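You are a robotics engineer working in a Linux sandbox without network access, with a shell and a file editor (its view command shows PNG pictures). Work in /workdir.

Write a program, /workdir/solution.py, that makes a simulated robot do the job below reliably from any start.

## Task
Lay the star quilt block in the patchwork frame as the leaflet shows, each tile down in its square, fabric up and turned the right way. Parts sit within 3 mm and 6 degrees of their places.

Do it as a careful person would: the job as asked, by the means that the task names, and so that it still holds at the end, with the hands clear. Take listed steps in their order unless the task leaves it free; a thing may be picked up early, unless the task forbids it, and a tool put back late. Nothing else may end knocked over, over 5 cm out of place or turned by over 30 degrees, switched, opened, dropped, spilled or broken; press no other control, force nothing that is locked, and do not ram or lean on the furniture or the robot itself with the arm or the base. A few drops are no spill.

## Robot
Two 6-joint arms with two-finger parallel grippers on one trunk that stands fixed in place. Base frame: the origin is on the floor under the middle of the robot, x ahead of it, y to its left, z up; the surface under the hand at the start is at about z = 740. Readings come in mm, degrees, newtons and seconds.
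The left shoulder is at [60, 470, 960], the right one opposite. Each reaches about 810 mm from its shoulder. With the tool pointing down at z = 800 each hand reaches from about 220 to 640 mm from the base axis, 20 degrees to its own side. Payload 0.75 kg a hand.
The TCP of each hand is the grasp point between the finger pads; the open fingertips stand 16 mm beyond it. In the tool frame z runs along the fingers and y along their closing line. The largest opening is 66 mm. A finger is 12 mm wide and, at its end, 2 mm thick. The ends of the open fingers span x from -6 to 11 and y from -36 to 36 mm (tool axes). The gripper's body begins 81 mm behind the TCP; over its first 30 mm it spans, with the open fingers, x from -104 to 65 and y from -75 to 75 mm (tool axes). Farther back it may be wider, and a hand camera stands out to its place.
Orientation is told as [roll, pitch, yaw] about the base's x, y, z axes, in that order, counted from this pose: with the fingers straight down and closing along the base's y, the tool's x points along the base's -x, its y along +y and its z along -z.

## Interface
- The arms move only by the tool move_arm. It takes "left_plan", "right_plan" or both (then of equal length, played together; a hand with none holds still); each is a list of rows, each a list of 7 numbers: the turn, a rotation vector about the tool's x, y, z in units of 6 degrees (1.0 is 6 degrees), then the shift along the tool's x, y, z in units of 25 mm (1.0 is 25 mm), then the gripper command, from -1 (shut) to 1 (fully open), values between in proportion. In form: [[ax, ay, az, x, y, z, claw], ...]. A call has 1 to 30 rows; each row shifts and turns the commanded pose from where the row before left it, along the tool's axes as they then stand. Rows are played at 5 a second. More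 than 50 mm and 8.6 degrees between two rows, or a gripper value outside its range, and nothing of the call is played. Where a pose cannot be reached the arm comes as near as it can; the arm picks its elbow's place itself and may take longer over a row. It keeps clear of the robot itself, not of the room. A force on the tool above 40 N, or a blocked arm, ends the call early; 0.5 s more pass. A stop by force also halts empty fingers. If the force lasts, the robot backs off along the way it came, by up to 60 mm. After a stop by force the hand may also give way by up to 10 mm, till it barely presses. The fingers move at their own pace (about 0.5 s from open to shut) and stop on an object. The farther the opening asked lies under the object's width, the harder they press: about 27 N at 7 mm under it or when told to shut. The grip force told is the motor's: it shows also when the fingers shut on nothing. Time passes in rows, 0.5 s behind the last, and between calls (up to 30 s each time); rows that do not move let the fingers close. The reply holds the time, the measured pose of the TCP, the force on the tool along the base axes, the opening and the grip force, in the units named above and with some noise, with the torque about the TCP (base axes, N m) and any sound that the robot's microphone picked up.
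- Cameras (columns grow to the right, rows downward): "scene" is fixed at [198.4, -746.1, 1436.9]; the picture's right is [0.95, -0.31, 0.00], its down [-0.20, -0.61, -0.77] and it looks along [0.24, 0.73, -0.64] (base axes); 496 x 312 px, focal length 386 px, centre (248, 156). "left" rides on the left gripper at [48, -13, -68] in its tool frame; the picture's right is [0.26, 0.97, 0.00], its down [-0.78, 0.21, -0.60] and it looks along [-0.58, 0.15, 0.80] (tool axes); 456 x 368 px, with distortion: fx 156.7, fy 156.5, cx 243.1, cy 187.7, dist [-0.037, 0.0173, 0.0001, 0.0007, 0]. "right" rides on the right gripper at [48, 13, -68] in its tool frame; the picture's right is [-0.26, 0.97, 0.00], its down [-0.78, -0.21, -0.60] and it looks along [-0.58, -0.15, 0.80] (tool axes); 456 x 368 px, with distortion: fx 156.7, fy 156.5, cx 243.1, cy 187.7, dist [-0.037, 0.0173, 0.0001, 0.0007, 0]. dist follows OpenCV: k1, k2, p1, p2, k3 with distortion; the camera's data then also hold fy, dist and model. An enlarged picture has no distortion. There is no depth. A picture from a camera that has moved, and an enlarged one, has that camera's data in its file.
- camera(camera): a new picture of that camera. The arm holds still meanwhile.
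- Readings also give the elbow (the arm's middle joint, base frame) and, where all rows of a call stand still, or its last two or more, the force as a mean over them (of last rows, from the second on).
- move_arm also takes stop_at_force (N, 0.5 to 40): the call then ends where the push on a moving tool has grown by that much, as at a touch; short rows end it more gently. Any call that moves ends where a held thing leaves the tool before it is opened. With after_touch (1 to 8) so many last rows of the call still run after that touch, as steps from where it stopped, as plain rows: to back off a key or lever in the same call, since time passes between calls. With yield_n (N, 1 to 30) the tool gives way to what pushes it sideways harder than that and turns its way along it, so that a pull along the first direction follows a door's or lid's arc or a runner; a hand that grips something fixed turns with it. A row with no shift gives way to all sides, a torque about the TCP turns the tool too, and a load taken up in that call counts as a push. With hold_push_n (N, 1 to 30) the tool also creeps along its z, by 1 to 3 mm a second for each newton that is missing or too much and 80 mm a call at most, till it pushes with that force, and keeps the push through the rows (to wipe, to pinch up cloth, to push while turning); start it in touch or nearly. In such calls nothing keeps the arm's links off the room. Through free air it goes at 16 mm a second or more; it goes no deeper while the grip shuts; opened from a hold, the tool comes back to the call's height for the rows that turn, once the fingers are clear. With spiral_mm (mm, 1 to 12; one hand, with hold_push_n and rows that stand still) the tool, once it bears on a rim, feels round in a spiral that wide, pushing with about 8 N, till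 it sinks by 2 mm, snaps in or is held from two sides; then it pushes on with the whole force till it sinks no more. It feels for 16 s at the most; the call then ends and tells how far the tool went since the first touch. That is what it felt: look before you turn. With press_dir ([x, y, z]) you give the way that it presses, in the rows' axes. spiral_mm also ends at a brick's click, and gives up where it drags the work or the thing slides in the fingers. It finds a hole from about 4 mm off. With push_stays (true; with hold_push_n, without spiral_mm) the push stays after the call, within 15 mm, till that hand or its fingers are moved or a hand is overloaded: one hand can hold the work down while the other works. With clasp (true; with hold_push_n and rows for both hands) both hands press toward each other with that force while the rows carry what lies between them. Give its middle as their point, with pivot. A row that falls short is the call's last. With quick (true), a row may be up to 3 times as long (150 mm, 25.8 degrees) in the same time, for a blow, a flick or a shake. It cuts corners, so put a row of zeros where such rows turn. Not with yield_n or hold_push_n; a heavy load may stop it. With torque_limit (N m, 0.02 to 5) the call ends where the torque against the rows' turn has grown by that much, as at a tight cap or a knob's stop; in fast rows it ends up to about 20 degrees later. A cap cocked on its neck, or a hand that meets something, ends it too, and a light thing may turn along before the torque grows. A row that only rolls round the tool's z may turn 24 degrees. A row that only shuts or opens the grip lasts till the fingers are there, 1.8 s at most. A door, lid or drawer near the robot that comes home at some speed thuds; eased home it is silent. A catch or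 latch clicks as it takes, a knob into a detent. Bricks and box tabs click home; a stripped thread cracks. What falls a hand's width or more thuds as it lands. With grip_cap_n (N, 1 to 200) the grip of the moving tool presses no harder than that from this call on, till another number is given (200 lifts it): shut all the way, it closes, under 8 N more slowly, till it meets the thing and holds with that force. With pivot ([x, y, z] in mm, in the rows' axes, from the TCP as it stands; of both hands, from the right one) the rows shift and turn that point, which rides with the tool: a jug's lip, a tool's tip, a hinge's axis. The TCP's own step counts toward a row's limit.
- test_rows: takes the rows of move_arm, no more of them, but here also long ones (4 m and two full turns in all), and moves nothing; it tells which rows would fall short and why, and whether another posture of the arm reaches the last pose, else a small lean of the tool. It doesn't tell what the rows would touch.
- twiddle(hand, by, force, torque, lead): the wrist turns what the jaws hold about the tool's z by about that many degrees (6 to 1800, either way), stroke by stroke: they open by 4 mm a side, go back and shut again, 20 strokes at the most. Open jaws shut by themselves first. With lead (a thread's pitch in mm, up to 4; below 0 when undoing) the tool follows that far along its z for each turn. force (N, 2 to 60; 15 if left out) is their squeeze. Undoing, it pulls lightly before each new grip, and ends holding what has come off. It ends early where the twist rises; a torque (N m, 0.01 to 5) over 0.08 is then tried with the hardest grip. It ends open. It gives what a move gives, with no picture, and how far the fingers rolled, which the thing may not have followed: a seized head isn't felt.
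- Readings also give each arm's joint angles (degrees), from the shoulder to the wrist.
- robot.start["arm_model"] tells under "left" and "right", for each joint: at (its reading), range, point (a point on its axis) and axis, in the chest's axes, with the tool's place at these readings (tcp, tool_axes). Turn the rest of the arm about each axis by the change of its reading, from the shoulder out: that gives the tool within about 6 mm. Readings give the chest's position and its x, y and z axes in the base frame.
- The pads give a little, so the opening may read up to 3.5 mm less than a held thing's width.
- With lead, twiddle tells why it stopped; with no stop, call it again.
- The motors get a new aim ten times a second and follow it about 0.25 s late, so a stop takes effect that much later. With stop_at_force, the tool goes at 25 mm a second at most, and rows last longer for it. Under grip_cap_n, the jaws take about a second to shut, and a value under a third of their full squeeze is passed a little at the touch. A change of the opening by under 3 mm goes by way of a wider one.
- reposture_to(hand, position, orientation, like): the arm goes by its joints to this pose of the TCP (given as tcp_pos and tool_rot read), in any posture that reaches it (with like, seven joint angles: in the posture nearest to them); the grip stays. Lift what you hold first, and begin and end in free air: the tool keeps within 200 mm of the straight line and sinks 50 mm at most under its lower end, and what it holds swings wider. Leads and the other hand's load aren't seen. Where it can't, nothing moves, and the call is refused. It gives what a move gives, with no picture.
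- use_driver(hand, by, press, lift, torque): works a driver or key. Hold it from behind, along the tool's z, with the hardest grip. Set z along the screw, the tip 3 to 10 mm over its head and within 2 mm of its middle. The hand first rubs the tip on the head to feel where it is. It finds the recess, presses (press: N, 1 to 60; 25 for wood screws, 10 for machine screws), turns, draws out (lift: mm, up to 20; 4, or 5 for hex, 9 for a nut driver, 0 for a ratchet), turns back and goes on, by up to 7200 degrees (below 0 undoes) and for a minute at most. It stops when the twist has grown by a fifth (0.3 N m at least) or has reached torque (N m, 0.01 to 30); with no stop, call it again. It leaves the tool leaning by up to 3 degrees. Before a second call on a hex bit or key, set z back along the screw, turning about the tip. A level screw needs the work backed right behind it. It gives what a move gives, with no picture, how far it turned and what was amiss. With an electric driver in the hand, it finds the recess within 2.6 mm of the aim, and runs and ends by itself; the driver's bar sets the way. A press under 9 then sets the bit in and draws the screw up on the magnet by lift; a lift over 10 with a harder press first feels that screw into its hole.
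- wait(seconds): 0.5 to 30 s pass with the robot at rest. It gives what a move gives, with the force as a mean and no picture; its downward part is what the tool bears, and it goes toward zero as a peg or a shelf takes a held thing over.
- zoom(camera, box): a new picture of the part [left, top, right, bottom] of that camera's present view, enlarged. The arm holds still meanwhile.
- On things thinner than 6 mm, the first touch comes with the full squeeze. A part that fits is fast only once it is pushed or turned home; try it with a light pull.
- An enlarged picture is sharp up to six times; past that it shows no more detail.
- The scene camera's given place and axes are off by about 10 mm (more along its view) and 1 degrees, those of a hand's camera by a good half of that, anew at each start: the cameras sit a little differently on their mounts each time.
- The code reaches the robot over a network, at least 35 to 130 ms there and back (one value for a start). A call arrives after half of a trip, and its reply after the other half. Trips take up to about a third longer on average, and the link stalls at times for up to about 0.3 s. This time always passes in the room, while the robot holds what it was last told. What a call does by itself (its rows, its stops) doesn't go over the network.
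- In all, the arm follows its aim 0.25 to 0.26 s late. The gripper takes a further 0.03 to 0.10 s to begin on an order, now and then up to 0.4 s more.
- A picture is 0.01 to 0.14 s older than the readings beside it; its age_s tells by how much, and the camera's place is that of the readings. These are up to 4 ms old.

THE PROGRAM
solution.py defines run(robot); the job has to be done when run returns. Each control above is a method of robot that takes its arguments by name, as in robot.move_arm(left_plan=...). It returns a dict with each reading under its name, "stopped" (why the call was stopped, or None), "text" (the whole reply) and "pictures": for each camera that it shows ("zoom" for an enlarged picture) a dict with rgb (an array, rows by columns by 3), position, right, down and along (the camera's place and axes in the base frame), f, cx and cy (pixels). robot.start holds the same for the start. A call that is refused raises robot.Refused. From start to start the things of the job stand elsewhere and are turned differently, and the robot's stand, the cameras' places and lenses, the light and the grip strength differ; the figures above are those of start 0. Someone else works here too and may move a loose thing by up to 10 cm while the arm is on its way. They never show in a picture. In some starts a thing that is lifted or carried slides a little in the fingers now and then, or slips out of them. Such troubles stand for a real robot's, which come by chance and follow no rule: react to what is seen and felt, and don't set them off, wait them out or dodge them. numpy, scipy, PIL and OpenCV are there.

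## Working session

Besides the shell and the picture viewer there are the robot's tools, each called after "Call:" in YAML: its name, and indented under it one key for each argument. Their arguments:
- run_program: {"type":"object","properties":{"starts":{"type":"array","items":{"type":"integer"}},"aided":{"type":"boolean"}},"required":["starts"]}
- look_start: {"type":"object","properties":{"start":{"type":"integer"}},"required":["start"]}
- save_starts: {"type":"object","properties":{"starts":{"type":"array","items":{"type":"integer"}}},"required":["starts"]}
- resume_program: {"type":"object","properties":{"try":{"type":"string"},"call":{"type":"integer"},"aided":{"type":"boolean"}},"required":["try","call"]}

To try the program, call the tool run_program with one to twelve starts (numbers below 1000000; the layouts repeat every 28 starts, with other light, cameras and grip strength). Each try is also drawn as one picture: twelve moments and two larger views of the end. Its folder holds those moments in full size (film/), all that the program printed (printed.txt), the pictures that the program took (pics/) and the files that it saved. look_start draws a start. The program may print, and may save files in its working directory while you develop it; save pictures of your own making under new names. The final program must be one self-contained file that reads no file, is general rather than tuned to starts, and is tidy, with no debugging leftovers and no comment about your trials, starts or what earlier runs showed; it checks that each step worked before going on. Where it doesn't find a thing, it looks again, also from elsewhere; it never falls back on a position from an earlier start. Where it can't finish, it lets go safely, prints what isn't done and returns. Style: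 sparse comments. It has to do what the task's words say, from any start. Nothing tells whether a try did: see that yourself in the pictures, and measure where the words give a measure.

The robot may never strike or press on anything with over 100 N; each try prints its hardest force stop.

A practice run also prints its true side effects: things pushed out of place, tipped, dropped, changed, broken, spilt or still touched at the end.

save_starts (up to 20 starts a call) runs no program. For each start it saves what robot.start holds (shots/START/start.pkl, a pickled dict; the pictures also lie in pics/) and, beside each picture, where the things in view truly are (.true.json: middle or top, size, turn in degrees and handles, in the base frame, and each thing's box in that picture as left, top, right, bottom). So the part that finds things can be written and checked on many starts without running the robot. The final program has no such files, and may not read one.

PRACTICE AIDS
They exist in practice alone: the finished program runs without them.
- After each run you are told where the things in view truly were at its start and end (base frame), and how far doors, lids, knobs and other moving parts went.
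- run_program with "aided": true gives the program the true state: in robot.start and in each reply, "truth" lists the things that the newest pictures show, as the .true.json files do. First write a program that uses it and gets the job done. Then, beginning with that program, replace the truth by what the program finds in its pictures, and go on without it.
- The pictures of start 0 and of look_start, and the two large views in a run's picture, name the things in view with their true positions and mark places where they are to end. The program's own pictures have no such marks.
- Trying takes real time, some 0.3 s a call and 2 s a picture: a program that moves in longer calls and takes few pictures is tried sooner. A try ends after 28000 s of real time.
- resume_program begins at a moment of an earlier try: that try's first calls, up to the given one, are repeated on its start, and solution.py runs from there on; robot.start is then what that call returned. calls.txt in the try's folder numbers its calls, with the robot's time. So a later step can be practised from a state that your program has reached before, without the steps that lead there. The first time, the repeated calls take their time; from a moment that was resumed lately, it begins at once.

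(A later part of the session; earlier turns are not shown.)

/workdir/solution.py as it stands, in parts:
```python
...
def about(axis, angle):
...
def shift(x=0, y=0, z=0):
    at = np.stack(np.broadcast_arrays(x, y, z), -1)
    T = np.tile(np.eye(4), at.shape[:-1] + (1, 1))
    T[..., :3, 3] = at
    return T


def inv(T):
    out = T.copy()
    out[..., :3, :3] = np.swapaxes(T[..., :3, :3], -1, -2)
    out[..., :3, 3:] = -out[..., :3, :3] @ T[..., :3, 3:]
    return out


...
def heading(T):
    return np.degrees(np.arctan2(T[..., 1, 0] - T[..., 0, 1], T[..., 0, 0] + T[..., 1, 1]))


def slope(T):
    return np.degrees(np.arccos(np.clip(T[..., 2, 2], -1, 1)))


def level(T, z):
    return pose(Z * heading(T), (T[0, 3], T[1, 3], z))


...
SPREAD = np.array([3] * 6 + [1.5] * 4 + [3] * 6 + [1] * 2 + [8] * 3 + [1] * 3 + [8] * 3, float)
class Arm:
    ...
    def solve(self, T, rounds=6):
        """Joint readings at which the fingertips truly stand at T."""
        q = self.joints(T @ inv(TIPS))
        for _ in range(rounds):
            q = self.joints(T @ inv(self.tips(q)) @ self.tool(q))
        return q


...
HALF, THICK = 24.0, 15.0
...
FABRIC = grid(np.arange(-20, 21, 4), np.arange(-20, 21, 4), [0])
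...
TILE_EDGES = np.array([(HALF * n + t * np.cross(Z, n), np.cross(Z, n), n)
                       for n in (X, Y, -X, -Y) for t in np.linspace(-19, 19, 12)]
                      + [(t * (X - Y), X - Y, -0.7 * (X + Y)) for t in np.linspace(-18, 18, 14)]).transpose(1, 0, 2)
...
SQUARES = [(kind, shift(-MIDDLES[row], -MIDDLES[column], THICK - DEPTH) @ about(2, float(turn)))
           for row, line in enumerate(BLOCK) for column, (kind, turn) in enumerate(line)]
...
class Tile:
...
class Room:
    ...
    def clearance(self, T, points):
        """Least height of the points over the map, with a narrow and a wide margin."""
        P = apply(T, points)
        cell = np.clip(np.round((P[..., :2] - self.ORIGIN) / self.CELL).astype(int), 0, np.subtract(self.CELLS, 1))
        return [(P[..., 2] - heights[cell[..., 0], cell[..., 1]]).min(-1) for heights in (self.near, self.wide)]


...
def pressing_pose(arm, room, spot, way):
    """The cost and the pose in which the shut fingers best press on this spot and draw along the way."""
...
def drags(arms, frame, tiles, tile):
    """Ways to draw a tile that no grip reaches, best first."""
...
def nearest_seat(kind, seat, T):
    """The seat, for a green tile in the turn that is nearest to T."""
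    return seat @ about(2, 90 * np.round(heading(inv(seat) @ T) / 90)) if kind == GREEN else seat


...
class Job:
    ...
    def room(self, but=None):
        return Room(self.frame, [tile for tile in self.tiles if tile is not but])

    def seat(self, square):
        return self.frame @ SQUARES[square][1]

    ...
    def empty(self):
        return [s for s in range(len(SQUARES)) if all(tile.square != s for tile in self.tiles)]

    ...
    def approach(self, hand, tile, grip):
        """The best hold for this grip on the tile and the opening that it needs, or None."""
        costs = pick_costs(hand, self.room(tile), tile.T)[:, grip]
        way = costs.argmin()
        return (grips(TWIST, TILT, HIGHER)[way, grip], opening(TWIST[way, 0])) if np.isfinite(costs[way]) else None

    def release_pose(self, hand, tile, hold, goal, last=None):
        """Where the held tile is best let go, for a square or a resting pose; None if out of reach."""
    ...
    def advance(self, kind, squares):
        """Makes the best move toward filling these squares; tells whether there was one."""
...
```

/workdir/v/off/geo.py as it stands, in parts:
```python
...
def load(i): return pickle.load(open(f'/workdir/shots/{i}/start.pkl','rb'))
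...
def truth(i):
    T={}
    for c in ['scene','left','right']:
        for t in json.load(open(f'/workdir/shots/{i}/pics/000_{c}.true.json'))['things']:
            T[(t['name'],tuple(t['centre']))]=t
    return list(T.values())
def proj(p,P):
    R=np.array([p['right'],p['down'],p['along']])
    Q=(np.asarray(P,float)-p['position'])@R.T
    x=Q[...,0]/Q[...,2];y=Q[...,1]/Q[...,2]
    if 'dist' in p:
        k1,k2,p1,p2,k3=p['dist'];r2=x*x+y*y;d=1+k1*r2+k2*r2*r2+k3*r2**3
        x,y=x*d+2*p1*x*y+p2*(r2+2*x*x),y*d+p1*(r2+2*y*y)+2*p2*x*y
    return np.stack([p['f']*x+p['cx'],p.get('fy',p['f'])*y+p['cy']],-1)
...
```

```bash
cd /workdir && head -c 29000 s6_job.py
```

```text
# ---------------------------------------------------------------- the job

# Views of the work: place from the frame's middle (ahead, to the arm's side), height, wrist roll and lean.
SURVEY = ((-50, 20, 150, 30, 10), (-60, 60, 80, 90, 0), (0, 40, 90, 150, 25), (40, 0, 80, 100, 30),
          (-70, -20, 50, 20, -10), (0, 60, 60, -30, 20), (-40, 40, 110, -80, 0), (30, 0, 70, -120, 35),
          (-50, 50, 60, -160, 10), (70, 200, 130, -100, 20), (-70, 200, 130, -50, 0), (0, 270, 150, 0, 10))
INSPECTION = ((-70, 70, 60, 20, 0), (60, 70, 60, -100, 25), (0, 10, 60, 110, 20))
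HUNT = grid((-130, -20, 100), (30, 190, 330))
HUNT_VIEWS = ((90, None), (170, 90), (60, -90))
# A stray tile lies on the mat, on the rails or on other tiles.
HEIGHTS = (MAT_TOP, FRAME_TOP, FRAME_TOP + THICK - DEPTH)
WORK_AREA = shift(480, 30, FRAME_TOP)
# How well a print must agree, by kind; the green one is faint.
SURE = (0.87, 0.87, 0.7)
MOST_STEPS = 70


def clear_views(views, kind, T):
    return sorted((v for v in views if likeness(v, kind, T)[1] > 0.8), key=lambda v: distance(v.T, T))[:3]


def in_line(view, A, B):
    a, b = (A - view.T)[:3, 3], (B - view.T)[:3, 3]
    return np.linalg.norm(np.cross(a, b)) < 7 * np.linalg.norm(b)


def levelled(fit):
    return level(fit.T, fit.T[2, 3]) if slope(fit.T) < min(1 + np.hypot(*fit.doubt[:2]), 3.5) else fit.T


def sunk(T, frame):
    """Whether a tile at T would lie lower than the mat or the frame lets it."""
    over_frame = abs(inv(frame) @ T)[:2, 3].max() < OUTER + HALF / 2
    return T[2, 3] < (FRAME_TOP + 6.5 if over_frame else MAT_TOP + 5)


def nearest_seat(kind, seat, T):
    """The seat, for a green tile in the turn that is nearest to T."""
    return seat @ about(2, 90 * np.round(heading(inv(seat) @ T) / 90)) if kind == GREEN else seat


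class Prints:
    """The three fabrics' prints, learnt from tiles that lie flat on the mat, and the measuring of tiles by them."""

    def __init__(self):
        self.sums, self.weights = [0, 0, 0], [0, 0, 0]

    def __getitem__(self, kind):
        return np.float32(self.sums[kind] / self.weights[kind])

    def learn(self, views, kind, T):
        view = max(views, key=lambda v: face(v, T)[1].all())
        seen, free = face(view, T)
        known = self[kind] if self.weights[kind] else 0 * seen
        seen = np.where(free[..., None] > 0, seen, known + np.median((seen - known)[free > 0], 0))
        weight = (100 / distance(view.T, T)) ** 6 * (1 if slope(T) < 2 else 1e-3) * free.mean() ** 12
        self.sums[kind] += weight * seen
        self.weights[kind] += weight

    def outline(self, views, kind, guess, tilt):
        """A fit of the tile's edges; a green tile is given the turn that its dots show."""
        fit = fit_tile(views, kind, guess, (tilt, tilt, 10, 10, 10, tilt), (5, 5, 3, 2, 1.5))
        if kind == GREEN:
            turns = fit.T @ about(2, np.arange(0, 360, 90.0))
            fit.T = turns[np.argmax(np.add([agreement(views, T, green_dots()) for T in turns], (0.1, 0, 0, 0)))]
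        return fit

    def starts(self, views, kind, guess):
        yield self.outline(views, kind, guess, 8).T
        yield guess
        steep = tumble(views[0], kind, guess)
        yield self.outline(views, kind, steep, 12).T
        yield steep

    def measure(self, views, kind, guess, frame):
        """The pose of a tile that is thought to lie at the guess; None if the views show no such tile there."""
        if max(likeness(view, kind, guess)[0] for view in views) < 0.25:
            return None
        flat = self.outline(views, kind, level(guess, MAT_TOP + THICK - 1), 2)
        on_mat = (flat.share > (0.7 if distance(views[0].T, guess) < 150 else 0.45) and slope(flat.T) < 7
                  and abs(flat.T[2, 3] - MAT_TOP - THICK + 1) < 4 and not sunk(flat.T, frame)
                  and max(likeness(view, kind, flat.T)[0] for view in views) > 0.35)
        if on_mat and (not self.weights[kind] or flat.share > 0.85 or agreement(views, flat.T, self[kind]) > 0.9):
            self.learn(views, kind, levelled(flat))
        fit, best = flat if on_mat else None, SURE[kind]
        others = () if on_mat and flat.share > 0.7 or not self.weights[kind] else self.starts(views, kind, guess)
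        for start in itertools.chain([flat.T] * int(on_mat), others):
            fine = fit_print(views, self[kind], start, (5, 5, 5, 10, 10, 10))
            LOG.append(("print", 0, start, fine.T, fine.agreement, kind, flat.share, distance(views[0].T, guess)))  #DBG
            if fine.agreement > best and not sunk(fine.T, frame):
                fit, best = fine, fine.agreement
            if best > SURE[kind] + 0.08:
                break
        return None if fit is None or distance(fit.T, guess) > 45 else levelled(fit)


class Job:
    def __init__(self, robot):
        self.hands = [Hand(robot, name) for name in ("left", "right")]
        self.hand = self.hands[0]
        self.frame, self.tiles, self.prints = WORK_AREA, [], Prints()
        self.shots, self.surveys, self.hunts = [], 0, 0
        self.calibrated = self.frame_known = self.inspected = False

    def room(self, but=None):
        return Room(self.frame, [tile for tile in self.tiles if tile is not but])

    def seat(self, square):
        return self.frame @ SQUARES[square][1]

    def seated(self):
        return [tile for tile in self.tiles if tile.square is not None]

    def empty(self):
        return [s for s in range(len(SQUARES)) if all(tile.square != s for tile in self.tiles)]

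    def way_to(self, hand, start, goal, tile=None, hold=None):
        points = hand_points(WIDEST)
        if tile is not None:
            points = np.vstack([hand_points(2 * HALF), apply(inv(hold), TILE_BOX)])
        return route(hand, self.room(tile), self.frame, start, goal, points, tile is not None)

    def go(self, goal, tile=None):
        path = self.way_to(self.hand, self.hand.at, goal, tile, tile and tile.hold)
        if path is not None:
            self.hand.travel(path)
        return path is not None

    def go_to_see(self, place, height, roll, lean, apart=None):
        goal = viewpoint(self.hand, self.room(), place, height, roll, lean, apart)
        self.hand.opening = max(self.hand.opening, PARTED)
        return goal is not None and self.go(goal)

    def park(self):
        hand = self.hand
        if not hand.parked and not self.go(hand.home):
            hand.rise(60)
            hand.restart(hand.home @ inv(TIPS))
        hand.parked = True

    def use(self, hand):
        if hand is not self.hand:
            self.park()
            self.hand = hand

    def tour(self, stations):
        """Brings first the hand in use and then the other to each of these views of the work."""
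        for hand in sorted(self.hands, key=lambda h: h is not self.hand):
            self.use(hand)
            for ahead, aside, height, roll, lean in stations:
                if self.go_to_see(self.frame[:2, 3] + (ahead, hand.side * aside), height, -hand.side * roll, lean):
                    yield hand

    def view(self, hand, q, picture, width=WIDEST):
        white = np.percentile(picture["rgb"], 88, (0, 1)) if hand.white is None else hand.white
        solids = [(hand.tips(q), solid) for solid in finger_solids(width)] + [(self.frame, LEAFLET)]
        return View(picture, hand.camera(q), white).without(solids)

    def look(self):
        hand = self.hand
        hand.picture = (lambda p: lambda: p)(hand.picture())  #DBG
        LOG.append(("look", __import__("sys")._getframe(1).f_code.co_name, hand.name, hand.q, hand.width, hand.picture(), hand.faults, hand.mount, hand.white, self.frame, [(t.kind, t.T, t.square, t.seat) for t in self.tiles], hand.shoulder, copy.deepcopy(self.prints.__dict__) if len(LOG) % 5 == 0 else None))  #DBG
        return self.view(hand, hand.q, hand.__dict__.pop("picture")(), hand.width)  #DBG
        return self.view(hand, hand.q, hand.picture(), hand.width)

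    def survey(self):
        """Finds the frame, the arms' faults and the tiles from many views."""
        self.surveys += 1
        sightings = []
        for hand in self.hands:
            hand.restart(hand.home @ inv(TIPS))
            hand.parked = True
        whites = {hand: [] for hand in self.hands}
        for hand in self.tour(SURVEY):
            self.shots.append((hand, hand.q, hand.picture()))
            view = self.view(*self.shots[-1])
            if len(whites[hand]) < 5:
                fit = fit_frame(view, search_frame(view, self.frame), (8, 8, 8, 40, 40, 40), (14, 14, 9, 6, 4, 2, 2))
            else:
                fit = fit_frame(view, self.frame, (4, 4, 4, 15, 15, 15), (14, 9, 6, 4, 2, 2))
            LOG.append(("survey", hand.name, hand.q, self.shots[-1][2], hand.mount, fit.T, fit.count, fit.share))  #DBG
            if fit.count > 100 and fit.share > 0.5:
                sightings.append((hand, hand.q, inv(view.T) @ fit.T, fit.information))
                whites[hand].append(rail_colour(view, fit.T))
                hand.white = np.median(whites[hand], 0)
                self.frame, _ = calibrate(self.hands, sightings)
        sightings = []
        for hand, q, picture in self.shots:
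            view = self.view(hand, q, picture)
            fit = fit_frame(view, self.frame, (2, 2, 2, 6, 6, 6), (6, 4, 2, 2))
            if fit.count > 80 and fit.share > 0.5:
                sightings.append((hand, q, inv(view.T) @ fit.T, fit.information))
        if all(sum(s[0] is hand for s in sightings) >= 6 for hand in self.hands):
            self.frame, misses = calibrate(self.hands, sightings)
            say("frame", self.frame[:2, 3], len(self.shots), len(misses), np.median(misses), misses.max())  #DBG
            self.calibrated = self.frame_known = np.median(misses) < 4
        if self.calibrated:
            self.take_stock([self.view(*shot) for shot in self.shots], self.frame[:2, 3], (260, 460))
            say("tiles", np.bincount([t.kind for t in self.tiles]))  #DBG
        else:
            self.shots = []

    def take_stock(self, views, middle, half, heights=(MAT_TOP,), hints=()):
        """Brings the list of loose tiles about this place up to date."""

        def has_room(kind, T, but=None):
            return T is not None and all(
                t is but or distance(T, t.T) > (36 if t.kind == kind and abs((T - t.T)[2, 3]) < 7 else 14)
                for t in self.tiles)

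        for tile in list(self.tiles):
            clear = clear_views(views, tile.kind, tile.T)
            if clear and tile.square is None and (abs(tile.T[:2, 3] - middle) <= half).all():
                T = self.prints.measure(clear, tile.kind, tile.T, self.frame)
                if has_room(tile.kind, T, tile):
                    tile.T = T
                elif not buried(tile, self.tiles):
                    say("gone", tile.kind, tile.T[:3, 3])  #DBG
                    self.tiles.remove(tile)
        for kind, T in [found for height in heights for found in spot_tiles(views, middle, half, height)] + list(hints):
            clear = clear_views(views, kind, T)
            if clear and not any(t.kind == kind and in_line(clear[0], t.T, T) for t in self.tiles):
                T = self.prints.measure(clear, kind, T, self.frame)
                if has_room(kind, T):
                    self.tiles.append(Tile(kind, T))
                    say("new" if len(views) > 5 else "found", kind, T[:3, 3], heading(T), slope(T))  #DBG

    def lacks(self, kind):
        return sum(t.kind == kind for t in self.tiles) < sum(k == kind for k, _ in SQUARES)

    def hunt(self, kind):
        """Looks over the table for missing tiles of this kind, each time from elsewhere; tells whether it did."""
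        if not self.lacks(kind) or self.hunts == len(HUNT_VIEWS):
            return False
        here = self.hand.at[:2, 3]
        height, roll = HUNT_VIEWS[self.hunts]
        places = [(hand, self.frame[:2, 3] + p * (1, hand.side)) for hand in self.hands for p in HUNT]
        places.sort(key=lambda p: np.linalg.norm(p[1] - here) + 150 * (p[0] is not self.hand))
        hints = [(kind, self.seat(s)) for s in self.empty() if SQUARES[s][0] == kind]
        for hand, place in [(self.hand, here)] + places:
            self.use(hand)
            if self.go_to_see(place, height, hand.q[5] if roll is None else roll, 10):
                self.take_stock([self.look()], place, (140, 140), HEIGHTS, hints)
            if not self.lacks(kind):
                break
        self.hunts = self.hunts + 1 if self.lacks(kind) else 0
        return True

    def check_frame(self, view, guess=None):
        """Measures anew where the frame lies, as it slides easily; tells whether the view shows it."""
        solids = [(tile.T, TILE_BOX) for tile in self.tiles if tile.square is None]
        marks = [(tile.seat, self.prints[tile.kind]) for tile in self.seated()]
        guess = level(self.frame if guess is None else guess, FRAME_TOP)
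        for turn, way, reaches in ((2, 4, (6, 4, 2, 1.5)), (6, 15, (14, 14, 9, 9, 6, 4, 2, 1.5))):
            fit = fit_frame(view, guess, (0.25, 0.25, turn, way, way, 1), reaches, solids, marks)
            LOG.append(("frame", self.frame, fit.T, fit.count, fit.share, fit.doubt))  #DBG
            self.frame_known = fit.count >= 20 and fit.share > 0.55
            if self.frame_known:
                self.frame = fit.T
                for tile in self.seated():
                    tile.T = self.frame @ tile.seat
                break
            say("frame not seen", fit.count, fit.share)  #DBG
        return self.frame_known

    def find_frame(self):
        for _ in self.tour(SURVEY[:4]):
            view = self.look()
            if self.check_frame(view, search_frame(view, self.frame, [(t.kind, t.seat) for t in self.seated()])):
                return True
        return False

    def approach(self, hand, tile, grip):
        """The best hold for this grip on the tile and the opening that it needs, or None."""
        costs = pick_costs(hand, self.room(tile), tile.T)[:, grip]
        way = costs.argmin()
        return (grips(TWIST, TILT, HIGHER)[way, grip], opening(TWIST[way, 0])) if np.isfinite(costs[way]) else None

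    def release_pose(self, hand, tile, hold, goal, last=None):
        """Where the held tile is best let go, for a square or a resting pose; None if out of reach."""
        if np.ndim(goal):
            turn = np.array([0.0, 10, -10, 20, -20])
            poses, cost = goal @ about(2, turn), abs(turn) / 10
        else:
            turn, side, angle = grid(range(0, 360 if tile.kind == GREEN else 90, 90), (0, 90), TIPPING).T
            poses = shift(z=DEPTH + DROP) @ self.seat(goal) @ about(2, turn) @ tipped(side, angle)
            cost = tipping_cost(angle) + OTHER_TURN * (turn != 0)
        cost = cost + pose_cost(hand, self.room(tile), poses @ hold, PARTED)
        if last is not None:
            cost += abs(gap(last, poses)[:, :3]).max(1) > 2
        return poses[cost.argmin()] if np.isfinite(cost.min()) else None

    def possible(self, hand, tile, grip, goal):
        take = self.approach(hand, tile, grip)
        release = take and self.release_pose(hand, tile, take[0], goal)
        if release is None:
            return False
        over = shift(z=HOVER) @ tile.T @ take[0]
        return (self.way_to(hand, hand.at if hand is self.hand else hand.home, over) is not None
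                and self.way_to(hand, over, shift(z=CARRY) @ release @ take[0], tile, take[0]) is not None)

    def pick(self, tile, grip):
        """Takes the tile up; tells whether the hand holds it."""
        hand, planned = self.hand, tile.T
        hold, hand.opening = self.approach(hand, tile, grip)
        if not self.go(shift(z=HOVER) @ tile.T @ hold):
            return False
        hand.slide(tile.T @ shift(z=26) @ hold)
        self.take_stock([self.look()], planned[:2, 3], (90, 90))
        stayed = tile in self.tiles and distance(tile.T, planned) < 10 and abs(gap(planned, tile.T)[2]) < 20
        take = self.approach(hand, tile, grip) if stayed else None
        if take is not None:
            hold, hand.opening = take
            hand.slide(tile.T @ shift(z=16) @ hold)
            if hand.settle(tile.T @ shift(z=16) @ hold, 2, 4):
                hand.slide(tile.T @ shift(z=1) @ hold)
                if hand.settle(tile.T @ hold, 1.8, 1.8):
                    tile.hold, tile.origin = inv(tile.T) @ hand.at, tile.T
                    hold = tile.hold  #DBG
                    hand.grip(0)
                    hand.holding = abs(hand.width - 2 * HALF - 1) < 5.5
        say("pick", hand.name, tile.kind, planned[:2, 3], SIDE[grip], LEAN[grip], OFF[grip], gap(grips()[grip], hold), "w", hand.width, hand.holding)  #DBG
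        if not hand.holding:
            tile.hold = None
            hand.grip(max(hand.opening, PARTED))
        hand.rise(tile.T[2, 3] + HOVER - 8 - hand.at[2, 3])
        return hand.holding

    def measure_hold(self, view, tile):
        """Finds how the tile sits in the fingers; tells whether the picture shows it."""
        bare = copy.copy(view)
        bare.free, bare.log = np.ones_like(view.free), unshaded(view.log)
        tips, known, fits = self.hand.at, unshaded(self.prints[tile.kind]), []
        for swung, across, out in grid((0, 18, -18), (0, 6, -6, 12, -12), (0, 6)):
            guess = tips @ shift(across, 0, out) @ about(1, swung) @ inv(tile.hold)
            fits.append(fit_print([bare], known, guess, (8, 8, 8, 8, 8, 6)))
            LOG.append(("hold", tile.hold, inv(fits[-1].T) @ tips, fits[-1].share, fits[-1].agreement, fits[-1].doubt))  #DBG
            if fits[-1].agreement > 0.82:
                break
        best = max(fits, key=lambda fit: fit.agreement)
        if best.agreement > 0.65:
            if abs(gap(tile.hold, inv(best.T) @ tips)).max() > 5: say("  slid", gap(tile.hold, inv(best.T) @ tips), "%.2f" % best.agreement)  #DBG
            tile.T, tile.hold = best.T, inv(best.T) @ tips
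        return best.agreement > 0.65

    def lay(self, tile, goal):
        """Carries the held tile to a square or resting pose; tells whether it can be let go there."""
        hand, resting = self.hand, np.ndim(goal) > 0
        release = self.release_pose(hand, tile, tile.hold, goal)
        if release is None or not self.go(shift(z=CARRY) @ release @ tile.hold, tile):
            return False
        hand.slide(shift(z=18) @ release @ tile.hold)
        for attempt in range(7):
            view = self.look()
            if not self.measure_hold(view, tile) or not (resting or self.check_frame(view)):
                return False
            release = self.release_pose(hand, tile, tile.hold, goal, release)
            if release is None:
                return False
            if TEST: release = TEST(self, "release", tile, goal, release)  #DBG
            miss, aim = offset(tile.T, release), release @ tile.hold
            say("  lay", attempt, "tip %.0f" % slope(release), miss)  #DBG
            if abs(miss[3:5]).max() + 0.3 * abs(miss[2]) < (5 if resting else 1 + attempt / 7) and abs(miss[5]) < 3.5:
                return True
            if miss[5] < -6 or np.hypot(*miss[3:5]) > 5 or abs(miss[:3]).max() > 4:
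                hand.slide(shift(z=12) @ aim)
                hand.settle(shift(z=12) @ aim, 2, 4, 3)
                hand.slide(shift(z=1) @ aim)
            elif attempt > 1:
                aim = shift(*-0.4 * miss[3:5]) @ aim
            hand.settle(aim, 2 if resting else 0.7, 2.5)
        return False

    def let_go(self, tile):
        self.hand.grip(PARTED)
        tile.hold, tile.pushes = None, 0
        self.hand.rise(HOVER)

    def put_back(self, tile):
        """Puts the held tile down where it was taken, else on a free part of the mat, else right below."""
        say("put back")  #DBG
        hand, room = self.hand, self.room(tile)
        hand.rise(FRAME_TOP + HOVER - hand.at[2, 3])
        places = np.vstack([[shift(z=DROP) @ tile.origin], resting_places(self.hands, self.frame, self.tiles)])
        costs = pose_cost(hand, room, places @ tile.hold, PARTED) + 3 * (np.arange(len(places)) > 0)
        for place in places[np.argsort(costs)[:8]]:
            if self.go(shift(z=HOVER) @ place @ tile.hold, tile):
                break
        else:
            place = hand.at @ inv(tile.hold)
            place[2, 3] -= room.clearance(place, TILE_EDGES[0] - THICK * Z)[0] - DROP
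        hand.slide(shift(z=4) @ place @ tile.hold)
        hand.settle(place @ tile.hold, 2, 2.5)
        tile.T = shift(z=-DROP) @ place
        self.let_go(tile)

    def move(self, tile, grip, goal):
        """Takes a tile to a square or resting pose, or else puts it down again."""
        tile.failed.append((self.hand, grip))
        if not self.pick(tile, grip):
            return
        if not self.lay(tile, goal):
            self.put_back(tile)
            return
        self.let_go(tile)
        if np.ndim(goal):
            tile.T, tile.restings, tile.failed = level(tile.T, MAT_TOP + THICK), tile.restings + 1, []
        else:
            tile.T = nearest_seat(tile.kind, self.seat(goal), tile.T)
            self.check_seat(tile, goal)

    def push(self, tile, way):
        """Presses on the tile's higher side with shut fingers and draws it along; tells whether a hand could."""
        uphill = tile.T[2, :3] * (1, 1, 0)
        spot = apply(tile.T, [12 * uphill / max(np.linalg.norm(uphill), 0.05)])[0]
        choices = [(*pressing_pose(hand, self.room(tile), spot, way), hand) for hand in self.hands]
        cost, T, hand = min(choices, key=lambda c: c[0] + (c[2] is not self.hand))
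        tile.pushes += 1
        say("push", hand.name, tile.kind, spot, way, cost, slope(T @ DOWN))  #DBG
        if not np.isfinite(cost):
            return False
        self.use(hand)
        if not self.go(shift(z=HOVER) @ T):
            return False
        hand.grip(0)
        hand.slide(shift(z=8) @ T)
        hand.settle(shift(z=6) @ T, 2, 3)
        hand.press(T, way)
        say("  pressed", offset(T, hand.at), LOG[-1][6])  #DBG
        hand.rise(HOVER)
        hand.grip(PARTED)
        return True

    def frame_view(self):
        """A list of the present view, its pose given in the frame's axes; empty if it does not show the frame."""
        view = self.look()
        if not self.check_frame(view):
            return []
        view.T = inv(self.frame) @ view.T
        return [view]

    def judge(self, views, tile, square):
        """Notes from views in the frame's axes whether the tile lies down in its square, or how else it lies."""
        guess = inv(self.frame) @ tile.T
        seat = nearest_seat(tile.kind, SQUARES[square][1], guess)
        for start in (guess, *(seat @ shift(x, y, 2) for x, y in grid((0, 7, -7), (0, 7, -7)))):
            fit = fit_print(views, self.prints[tile.kind], start, (6, 6, 8, 8, 8, 6))
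            if fit.agreement > 0.7:
                break
        else:
            say("  NOT SEEN", square)  #DBG
            self.tiles.remove(tile)
            return
        miss, raised = gap(seat, fit.T), apply(inv(seat) @ fit.T, TILE_BOX)[:, 2].max()
        say("  seat", square, miss, "up", raised, "%.2f" % fit.agreement, len(views), "turn", heading(inv(SQUARES[square][1]) @ seat))  #DBG
        tile.T, tile.square = self.frame @ fit.T, None
        if raised < 2 and abs(miss[3:5]).max() < 2.5:
            tile.square, tile.seat = square, seat @ pose(Z * miss[2], (*np.clip(miss[3:5], -1, 1), 0))
        if tile.square is None: say("  NOT SEATED")  #DBG

    def check_seat(self, tile, square):
        """Looks from two sides whether the tile lies down in its square."""
        hand, relative = self.hand, inv(self.frame) @ tile.T
        views = self.frame_view()
        for _ in range(2):
            if len(views) < 2 and self.go_to_see(tile.T[:2, 3], 55, hand.q[5], 10, hand.camera(hand.q)):
                views += self.frame_view()
        tile.T, self.inspected = self.frame @ relative, False
        if views:
            self.judge(views, tile, square)

    def inspect(self):
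        """Looks over the whole block once more."""
        views = [view for _ in self.tour(INSPECTION) for view in self.frame_view()]
        say("inspect", len(views))  #DBG
        for tile in self.seated():
            clear = clear_views(views, tile.kind, tile.seat)
            if clear:
                self.judge(clear, tile, tile.square)
        self.inspected = True

    def nudge(self, kind, squares, near, tries):
        """Helps a tile that lies this near its square down into it; tells whether there was one."""
        for tile, square in itertools.product(self.tiles, squares):
            miss = offset(tile.T, nearest_seat(kind, self.seat(square), tile.T))
            if (tile.kind == kind and tile.square is None and tile.pushes < tries
                    and np.hypot(*miss[3:5]) < near and abs(miss[2]) < 0.7 * near):
                way = miss[3:] * (1, 1, 0)
                if self.push(tile, way + 2 * way / max(np.linalg.norm(way), 1)):
                    self.check_seat(tile, square)
                    return True
        return False

    def advance(self, kind, squares):
        """Makes the best move toward filling these squares; tells whether there was one."""
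        for hand, tile, grip, goal in plan_moves(self.hands, self.frame, self.tiles, kind, squares):
            if self.possible(hand, tile, grip, goal):
                self.use(hand)
                self.move(tile, grip, goal)
                return True
        return False

    def loosen(self, kind):
        """Draws a tile that no grip reaches to a better place; tells whether there was one."""
        for tile in self.tiles:
            if tile.kind == kind and tile.square is None and tile.pushes < 8:
                for way in drags(self.hands, self.frame, self.tiles, tile)[:3]:
                    if self.push(tile, way):
                        place = tile.T[:2, 3]
                        if self.go_to_see(place, 70, self.hand.q[5], 10):
                            self.take_stock([self.look()], place, (90, 90), HEIGHTS)
                        return True
        return False

    def step(self):
        """Does the next thing that is to be done; tells whether there was one."""
        if not self.calibrated:
            self.survey()
            return self.calibrated or self.surveys < 3
        if not self.frame_known and not self.find_frame():
            return False
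        if not self.empty() and not self.inspected:
            self.inspect()
        empty = self.empty()
        if not empty:
            return False
        kind = min(SQUARES[s][0] for s in empty)
        squares = [s for s in empty if SQUARES[s][0] == kind]
        if not self.hunts and self.hunt(kind):
            return True
        if TEST and TEST(self, "step", kind, squares, None): return True  #DBG
        return (self.nudge(kind, squares, 8, 2) or self.advance(kind, squares)
                or self.nudge(kind, squares, 30, 6) or self.loosen(kind) or self.hunt(kind))

    def recover(self):
        """After a stop: backs away, and puts back a tile that is still held; one that is lost is sought anew."""
        self.hand.recover()
        for tile in [t for t in self.tiles if t.hold is not None]:
            if self.hand.holding:
                self.put_back(tile)
            else:
                self.tiles.remove(tile)
                self.hunts = 0

    def work(self):
        for count in range(MOST_STEPS + 4):
            try:
                if self.hand.stopped:
                    self.recover()
                if count >= MOST_STEPS or not self.step():
                    self.park()
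                    break
            except Stopped:
                say("STOP", __import__("sys").exc_info()[1], self.hand.at[:3, 3], self.hand.width)  #DBG
                continue
        if not self.calibrated:
            print("Not done: the frame was not found.")
        else:
            for square in self.empty():
                print(f"Not done: no {NAMES[SQUARES[square][0]]} tile is down in row {square // 4 + 1} from the far "
                      f"side, square {square % 4 + 1} from the left.")


def run(robot):
    return dbg(Job, robot)  #DBG
    Job(robot).work()
```

```bash
cd /workdir && tail -c +29001 s6_job.py
```

```text
(no output)
```

```bash
cd /workdir; export OMP_NUM_THREADS=1; (timeout 550 python3 d3.py 3 $(seq 0 13) > o1.txt 2>&1 &) ; timeout 550 python3 d3.py 3 $(seq 14 27) > o2.txt 2>&1; sleep 15; cat o1.txt o2.txt
```

```text
0 16 tip8 tw9 19s
1 16 tw8 tip24 tip8 16s
2 16 18s
3 16 tip4 20s
4 16 tip4 tw10 18s
5 16 16s
6 16 tip4 18s
7 16 19s
8 16 rest tip16 tip8 tw8 18s
9 16 tip4 tw10 17s
10 16 tw10 18s
11 16 rest tip8 tw9 tw8 20s
12 16 tip4 tw8 18s
13 16 tip4 16s
14 16 tip8 tw9 tip8 tip20 tip8 tip4 18s
15 16 tip8 17s
16 16 tip8 tw10 19s
17 16 tip4 tip20 tip8 tw9 16s
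18 16 tw10 tip4 16s
19 16 tip8 tip24 tip8 tip4 17s
20 16 15s
21 16 tip20 tip8 tip4 18s
22 16 tip4 17s
23 16 tip8 tip20 tip8 tip4 tw8 18s
24 16 19s
25 16 tw16 tw8 tw10 18s
26 16 tw4 tip8 18s
27 16 tip4 17s
```

```bash
cd /workdir && cat > d5.py <<'EOF'
# offline planner stress test: one tile moved (mode m) or dropped near / on the frame (mode d)
import solution,geo,time,sys
from solution import *
solution.say=lambda *a: None
OFFS={**{i:(50,50) for i in(1,8,17,21,23)},14:(50,0),19:(50,0),7:(-50,150),25:(-50,150),**{i:(0,100) for i in(5,10,16)},**{i:(0,50) for i in(3,9,27)},2:(-50,0),20:(-50,0),24:(-50,100),26:(-50,50)}
mode=sys.argv[1]
for st in map(int,sys.argv[3:]):
    rng=np.random.default_rng(st+100*int(sys.argv[2]))
    class R: start=geo.load(st)
    J=Job(R)
    for a in J.hands: a.faults=rng.normal(size=len(SPREAD))*np.array([.6,.6,.6,2.5,2.5,2.5]+[.4]*4+[1.5]*6+[.3]*2+[2]*3+[.5]*3+[4]*3);a.q=a.solve(a.home)
    J.frame=shift(482+OFFS.get(st,(0,0))[0],-30+OFFS.get(st,(0,0))[1],755)
    J.tiles=[Tile(dict(y=0,r=1,g=2)[t['name'][0]],shift(*t['centre'][:2],sum(t['foot_top_z'])/2+7.5)@about(2,t['yaw']+dict(y=0,r=180.,g=-90.)[t['name'][0]])) for t in geo.truth(st)]
    log=[];t0=time.time()
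    if mode=='m':
        for tile in rng.choice(J.tiles,3,replace=False):
            for _ in range(200):
                a=rng.uniform(0,6.3);T=shift(*rng.uniform(40,100)*np.array([np.cos(a),np.sin(a)]))@tile.T@about(2,rng.uniform(-40,40))
                if J.room(tile).clearance(T,TILE_EDGES[0]-THICK*Z)[1].min()>-2 and T[0,3]>230: tile.T=T;log.append(str(T[:2,3].round()));break
    drops=set(rng.choice(16,3,replace=False)) if mode=='d' else set();n=[0]
    def use(h):
        if h is not J.hand: J.hand.q=J.hand.solve(J.hand.home);J.hand=h
    def move(tile,g,goal):
        h=J.hand;hold,_=J.approach(h,tile,g);rel=J.release_pose(h,tile,hold,goal);h.q=h.solve(shift(z=45)@rel@hold)
        n[0]+=1
        if n[0] in drops:
            u=rng.uniform(0,1);T=level(rel,0)@about(2,rng.uniform(-40,40));T[:2,3]=u*tile.T[:2,3]+(1-u)*rel[:2,3]
            T[2,3]=-J.room(tile).clearance(T,np.vstack([FABRIC*.5])-THICK*Z)[0];tile.T=T;log.append('drop'+str(T[:3,3].round()));return
        if np.ndim(goal): tile.T=shift(z=-2)@rel;tile.restings+=1;log.append('rest')
        else:
            tile.T=nearest_seat(tile.kind,J.seat(goal),rel);tile.square=goal
            if slope(rel)>1: log.append('tip%.0f'%slope(rel))
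            if abs(heading(inv(J.seat(goal))@tile.T))>5: log.append('TURN')
    J.use,J.move=use,move
    for it in range(40):
        e=J.empty()
        if not e: break
        k=min(SQUARES[s][0] for s in e);sq=[s for s in e if SQUARES[s][0]==k]
        if not J.advance(k,sq):
            done=False
            for t in J.tiles:
                if t.kind==k and t.square is None and t.pushes<8:
                    for way in drags(J.hands,J.frame,J.tiles,t)[:3]:
                        t.pushes+=1
                        if min(pressing_pose(h,J.room(t),t.T[:3,3],way)[0] for h in J.hands)<99:
                            t.T=shift(*way)@t.T;done=True;log.append('drag');break
                if done: break
            if not done:
                log.append(f'STUCK {k} {sq} frame {J.frame[:2,3]} '+str([t.T[:3,3].round().tolist() for t in J.tiles if t.kind==k and t.square is None]));break
    print(st,*log,'%.0fs'%(time.time()-t0),flush=True)
EOF
export OMP_NUM_THREADS=1; (timeout 560 python3 d5.py m 1 $(seq 0 27) > o1.txt 2>&1 &) ; timeout 560 python3 d5.py d 1 $(seq 0 27) > o2.txt 2>&1; sleep 5; cat o1.txt; echo; cat o2.txt
```

```text
0 [299. 224.] [ 460. -280.] [ 597. -290.] 16s
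1 [ 556. -304.] [334. 240.] tip20 tip8 13s
2 [ 484. -264.] [352. 323.] [253. 120.] 11s
3 [ 458. -235.] [ 385. -304.] [324. 206.] 11s
4 [ 357. -429.] [611. 230.] [ 389. -194.] tip4 20s
5 [ 551. -185.] [ 354. -258.] [470. 319.] 16s
6 [ 438. -368.] [587. 188.] [245. 160.] tip4 14s
7 [ 362. -200.] [262. 441.] [ 282. -184.] 20s
8 [ 521. -274.] [509. 190.] [494. 282.] rest tip16 tip8 16s
9 [ 579. -248.] [301. 208.] [598. 270.] tip4 13s
10 [503. 420.] [587. 258.] [365. 267.] 13s
11 [ 362. -421.] [519. 213.] [ 296. -228.] tip8 15s
12 [553. 228.] [ 593. -295.] [324. 149.] tip4 17s
13 [484. 245.] [526. 359.] tip4 21s
14 [631. 286.] [ 520. -359.] tip4 tip8 tip20 tip8 tip4 17s
15 [493. 236.] [ 281. -173.] [607. 186.] tip4 13s
16 [ 570. -271.] [ 526. -201.] [438. 449.] tip8 tip4 17s
17 [ 650. -319.] [ 413. -318.] [504. 338.] rest tip16 tip8 14s
18 [643. 365.] [ 279. -255.] [457. 362.] tip4 16s
19 [562. 223.] [ 365. -246.] [496. 246.] tip4 tip20 tip8 15s
20 [231. 202.] [392. 206.] [ 394. -248.] 22s
21 [ 569. -194.] [ 639. -217.] [455. 208.] tip16 tip8 15s
22 [386. 198.] [732. 305.] [312. 365.] tip4 20s
23 [ 648. -221.] [439. 279.] [457. 195.] tip8 tip20 tip8 tip4 19s
24 [310. 327.] [550. 265.] [ 557. -243.] 16s
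25 [409. 470.] [ 439. -176.] [ 542. -139.] 16s
26 [ 452. -235.] [ 697. -290.] [ 576. -227.] 16s
27 [ 520. -289.] [455. 330.] [404. 279.] 16s

0 drop[577.  21. 770.] drop[ 496. -132.  770.] drop[439. 152. 755.] 19s
1 tip20 tip8 drop[618. 122. 770.] drop[623. 114. 770.] 19s
2 drop[ 486. -111.  780.] drop[331. 100. 770.] drop[356. -85. 770.] 20s
3 drop[497.  39. 780.] drop[475.  15. 770.] tip4 drop[388. 293. 755.] 18s
4 drop[521. -14. 770.] drop[ 521. -199.  755.] drop[ 516. -116.  770.] tip4 17s
5 drop[539.  -3. 770.] drop[420. -87. 755.] drop[553. -40. 770.] 14s
6 drop[486.  65. 770.] tip4 drop[540. 103. 770.] drop[371.  63. 770.] 19s
7 drop[398. 239. 770.] drop[398. 227. 770.] drop[400. -10. 770.] 19s
8 rest drop[500.  72. 770.] drop[ 563. -222.  773.] tip24 tip8 drop[591. 168. 755.] 18s
9 tip4 drop[365. 291. 755.] drop[ 413. -266.  755.] drop[ 549. -103.  770.] 17s
10 drop[506. -62. 770.] rest drop[417. -80. 755.] drop[523. 249. 755.] 16s
11 drop[509. 126. 755.] drop[450.  -9. 780.] tip8 12s
12 tip4 drop[469. 171. 755.] drop[ 420. -255.  755.] 13s
13 tip4 drop[ 540. -125.  770.] drop[362. 127. 755.] 15s
14 tip4 drop[496. 123. 755.] tip8 tip20 tip8 drop[593. 194. 755.] tip4 17s
15 drop[534. 148. 755.] tip4 drop[ 613. -205.  755.] drop[548. 205. 755.] 18s
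16 tip8 drop[567.  47. 770.] drop[515. 210. 770.] drop[572. -87. 755.] tip4 21s
17 drop[ 553. -216.  755.] tip16 drop[473. 166. 755.] tip8 drop[624. 181. 773.] 18s
18 drop[464.  29. 770.] tip4 drop[ 502. -200.  755.] drop[394.  75. 770.] 15s
19 drop[567.  66. 770.] tip20 tip8 drop[424. 231. 755.] drop[525. 109. 770.] 14s
20 drop[407. -74. 770.] drop[405. -70. 770.] drop[ 426. -159.  780.] 19s
21 drop[502. -13. 770.] tip16 tip8 drop[ 411. -179.  755.] drop[404. 212. 773.] 24s
22 drop[516. -81. 780.] tip4 drop[ 447. -235.  755.] drop[366. 241. 755.] 18s
23 tip8 drop[ 547. -109.  770.] tip20 tip8 drop[ 529. -293.  755.] drop[ 579. -259.  773.] tip4 16s
24 drop[ 398. -126.  773.] drop[ 556. -164.  755.] drop[338. -36. 770.] 20s
25 drop[396. 284. 755.] drop[441. 227. 780.] drop[521.  24. 770.] 21s
26 drop[ 336. -156.  755.] drop[346. -67. 770.] drop[325. 196. 755.] tip8 18s
27 drop[479. -70. 770.] drop[621. 223. 773.] drop[ 365. -160.  755.] 22s
```

```bash
cd /workdir && ls shots | tr '\n' ' '; ls shots/3 shots/3/pics; cat geo.py | head -30; ls runs | tail -40 | tr '\n' ' '; cat lg.py
```

```text
0 1 10 11 12 13 14 15 16 17 18 19 2 20 21 22 23 24 25 26 27 3 4 5 6 7 8 9 shots/3:
pics
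start.pkl

shots/3/pics:
000_left.json
000_left.png
000_left.true.json
000_right.json
000_right.png
000_right.true.json
000_scene.json
000_scene.png
000_scene.true.json
import cv2,numpy as np,json,pickle
np.set_printoptions(precision=2,suppress=True,linewidth=200)
def load(i): return pickle.load(open(f'/workdir/shots/{i}/start.pkl','rb'))
def loadpic(path):
    p=json.load(open(path.replace('.png','.json')))
    p={k:(np.array(v) if isinstance(v,list) else v) for k,v in p.items()}
    p['rgb']=cv2.imread(path)[...,::-1].copy(); return p
def truth(i):
    T={}
    for c in ['scene','left','right']:
        for t in json.load(open(f'/workdir/shots/{i}/pics/000_{c}.true.json'))['things']:
            T[(t['name'],tuple(t['centre']))]=t
    return list(T.values())
def proj(p,P):
    R=np.array([p['right'],p['down'],p['along']])
    Q=(np.asarray(P,float)-p['position'])@R.T
    x=Q[...,0]/Q[...,2];y=Q[...,1]/Q[...,2]
    if 'dist' in p:
        k1,k2,p1,p2,k3=p['dist'];r2=x*x+y*y;d=1+k1*r2+k2*r2*r2+k3*r2**3
        x,y=x*d+2*p1*x*y+p2*(r2+2*x*x),y*d+p1*(r2+2*y*y)+2*p2*x*y
    return np.stack([p['f']*x+p['cx'],p.get('fy',p['f'])*y+p['cy']],-1)
def ortho(p,z,x0,x1,y0,y1,res=1.):
    X,Y=np.meshgrid(np.arange(x1,x0,-res),np.arange(y1,y0,-res),indexing='ij')
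    uv=proj(p,np.stack([X,Y,X*0+z],-1)).astype(np.float32)-0.5
    return cv2.remap(p['rgb'],uv[...,0],uv[...,1],cv2.INTER_CUBIC)
019_start1 019_start8 020_start36 020_start37 020_start42 020_start45 020_start47 020_start49 020_start51 020_start53 021_start58 021_start60 021_start70 021_start73 022_start58 022_start60 022_start73 022_start75 022_start80 022_start82 023_start115 023_start117 023_start118 023_start122 023_start123 023_start124 023_start125 023_start127 023_start128 023_start130 023_start132 023_start134 024_start139 024_start141 024_start148 024_start149 024_start161 024_start163 024_start75 024_start80 import sys,pickle
from solution import *
np.set_printoptions(precision=1,suppress=True,linewidth=220)
def dump(run,a,b,kinds=None):
    L=pickle.load(open(f'runs/{run}/log.pkl','rb'));n=-1
    for e in L:
        if e[0]=='look': n+=1
        if not a<=n<=b or (kinds and e[0] not in kinds): continue
        if e[0]=='look': print('LOOK',n,e[1],e[2],e[3],e[4])
        elif e[0]=='miss': print('   miss',e[1],e[2])
        elif e[0]=='note': print('   note %.0f'%e[2],e[4]-e[3] if e[4] is not None else '',e[5],e[6],e[7],e[8] or '')
        elif e[0]=='frame': print('   frame',offset(e[1],e[2]),e[3],'%.2f'%e[4],e[5])
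        elif e[0]=='hold': print('   hold',gap(e[1],e[2]),'%.2f %.2f'%e[3:5],e[5])
        elif e[0]=='print': print('   print k%d n%d'%(e[5],e[1]),e[3][:3,3],'h%.0f s%.0f ag %.2f sh %.2f d%.0f'%(heading(e[3]),slope(e[3]),e[4],e[6],e[7]))
        elif e[0]=='say': print(e[1])
        elif e[0]=='moved' and e[1]>.3: print('   moved %.1f'%e[1])
if __name__=='__main__': dump(sys.argv[1],int(sys.argv[2]),int(sys.argv[3]),sys.argv[4:])
def looks(run,keep=lambda i,tag:True):
    import geo
    L=pickle.load(open(f'runs/{run}/log.pkl','rb'));out=[]
    for i,e in enumerate(L):
        if e[0]=='look' and not keep(len(out),e[1]): out.append(type('V',(),dict(tag=e[1],skip=True))())
        elif e[0]=='look':
            a=Arm.__new__(Arm);a.name=e[2];a.side=1 if e[2]=='left' else -1;a.faults=e[6];a.mount=e[7]
            a.shoulder=e[11] if len(e)>11 else Arm(e[2],geo.load(int(run.split('start')[1])%28)).shoulder
            v=View(e[5],a.camera(e[3]),e[8]);v=v.without([(a.tips(e[3]),s) for s in finger_solids(e[4])]+[(e[9],LEAFLET)])
            v.tag,v.arm,v.q,v.frame,v.tiles,v.raw,v.width=e[1],a,e[3],e[9],e[10],e[5]['rgb'],e[4]
            v.after=list(itertools.takewhile(lambda x:x[0]!='look',L[i+1:]));out.append(v)
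    return out
def crop(v,T,sc=4,r=45,pts=(),Ts=()):
    c=v.project(T,np.zeros((1,3)))[0];M=np.array([[sc,0,sc*(r-c[0])],[0,sc,sc*(r-c[1])]])
    im=cv2.warpAffine(v.raw,M,(2*r*sc,2*r*sc),flags=cv2.INTER_CUBIC);im=(255*(im/255)**.7).astype(np.uint8)
    for P,col in zip(Ts,((0,255,0),(255,0,255),(0,255,255))):
        for p in v.project(P,TILE_EDGES[0])@M[:,:2].T+M[:,2]: cv2.circle(im,tuple(np.int32(p.round())),1,col,-1)
    for p in pts: cv2.circle(im,tuple(np.int32((M[:,:2]@p+M[:,2]).round())),1,(255,255,0),-1)
    return im
```

View /workdir/start0/pics/000_scene.png

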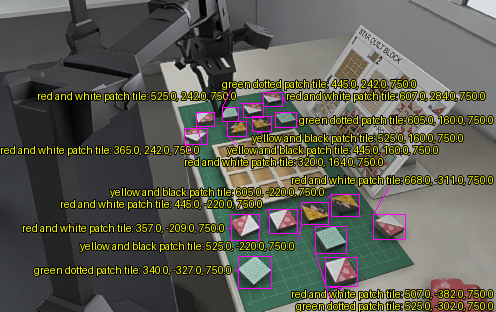

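```bash
cd /workdir && cat > k1.py <<'EOF'
import geo,cv2,numpy as np
OFFS={**{i:(50,50) for i in(1,8,17,21,23)},14:(50,0),19:(50,0),7:(-50,150),25:(-50,150),**{i:(0,100) for i in(5,10,16)},**{i:(0,50) for i in(3,9,27)},2:(-50,0),20:(-50,0),24:(-50,100),26:(-50,50)}
ims=[]
for st in range(28):
    S=geo.load(st);o=OFFS.get(st,(0,0));f=np.array([482+o[0],-30+o[1],755])
    u,v=np.meshgrid(np.arange(230,-230,-1.8),np.arange(400,-20,-1.8))
    d=np.array([145,335])/np.hypot(145,335)
    P=np.stack([f[0]+205+v*d[0],f[1]+u,f[2]-15+v*d[1]],-1)
    p=S['pictures']['scene'];p={k:np.array(x) if isinstance(x,list) else x for k,x in p.items()}
    uv=geo.proj(p,P).astype(np.float32)-.5
    im=cv2.remap(np.ascontiguousarray(p['rgb']),uv[...,0],uv[...,1],cv2.INTER_CUBIC)
    im=np.clip(im/np.percentile(im,90,(0,1))*235,0,255).astype(np.uint8)
    cv2.putText(im,str(st),(5,20),0,.6,(0,0,255),2);ims.append(im)
cv2.imwrite('v/k1.png',np.vstack([np.hstack(ims[i:i+7]) for i in range(0,28,7)])[...,::-1])
EOF
python3 k1.py
```

```text
(no output)
```

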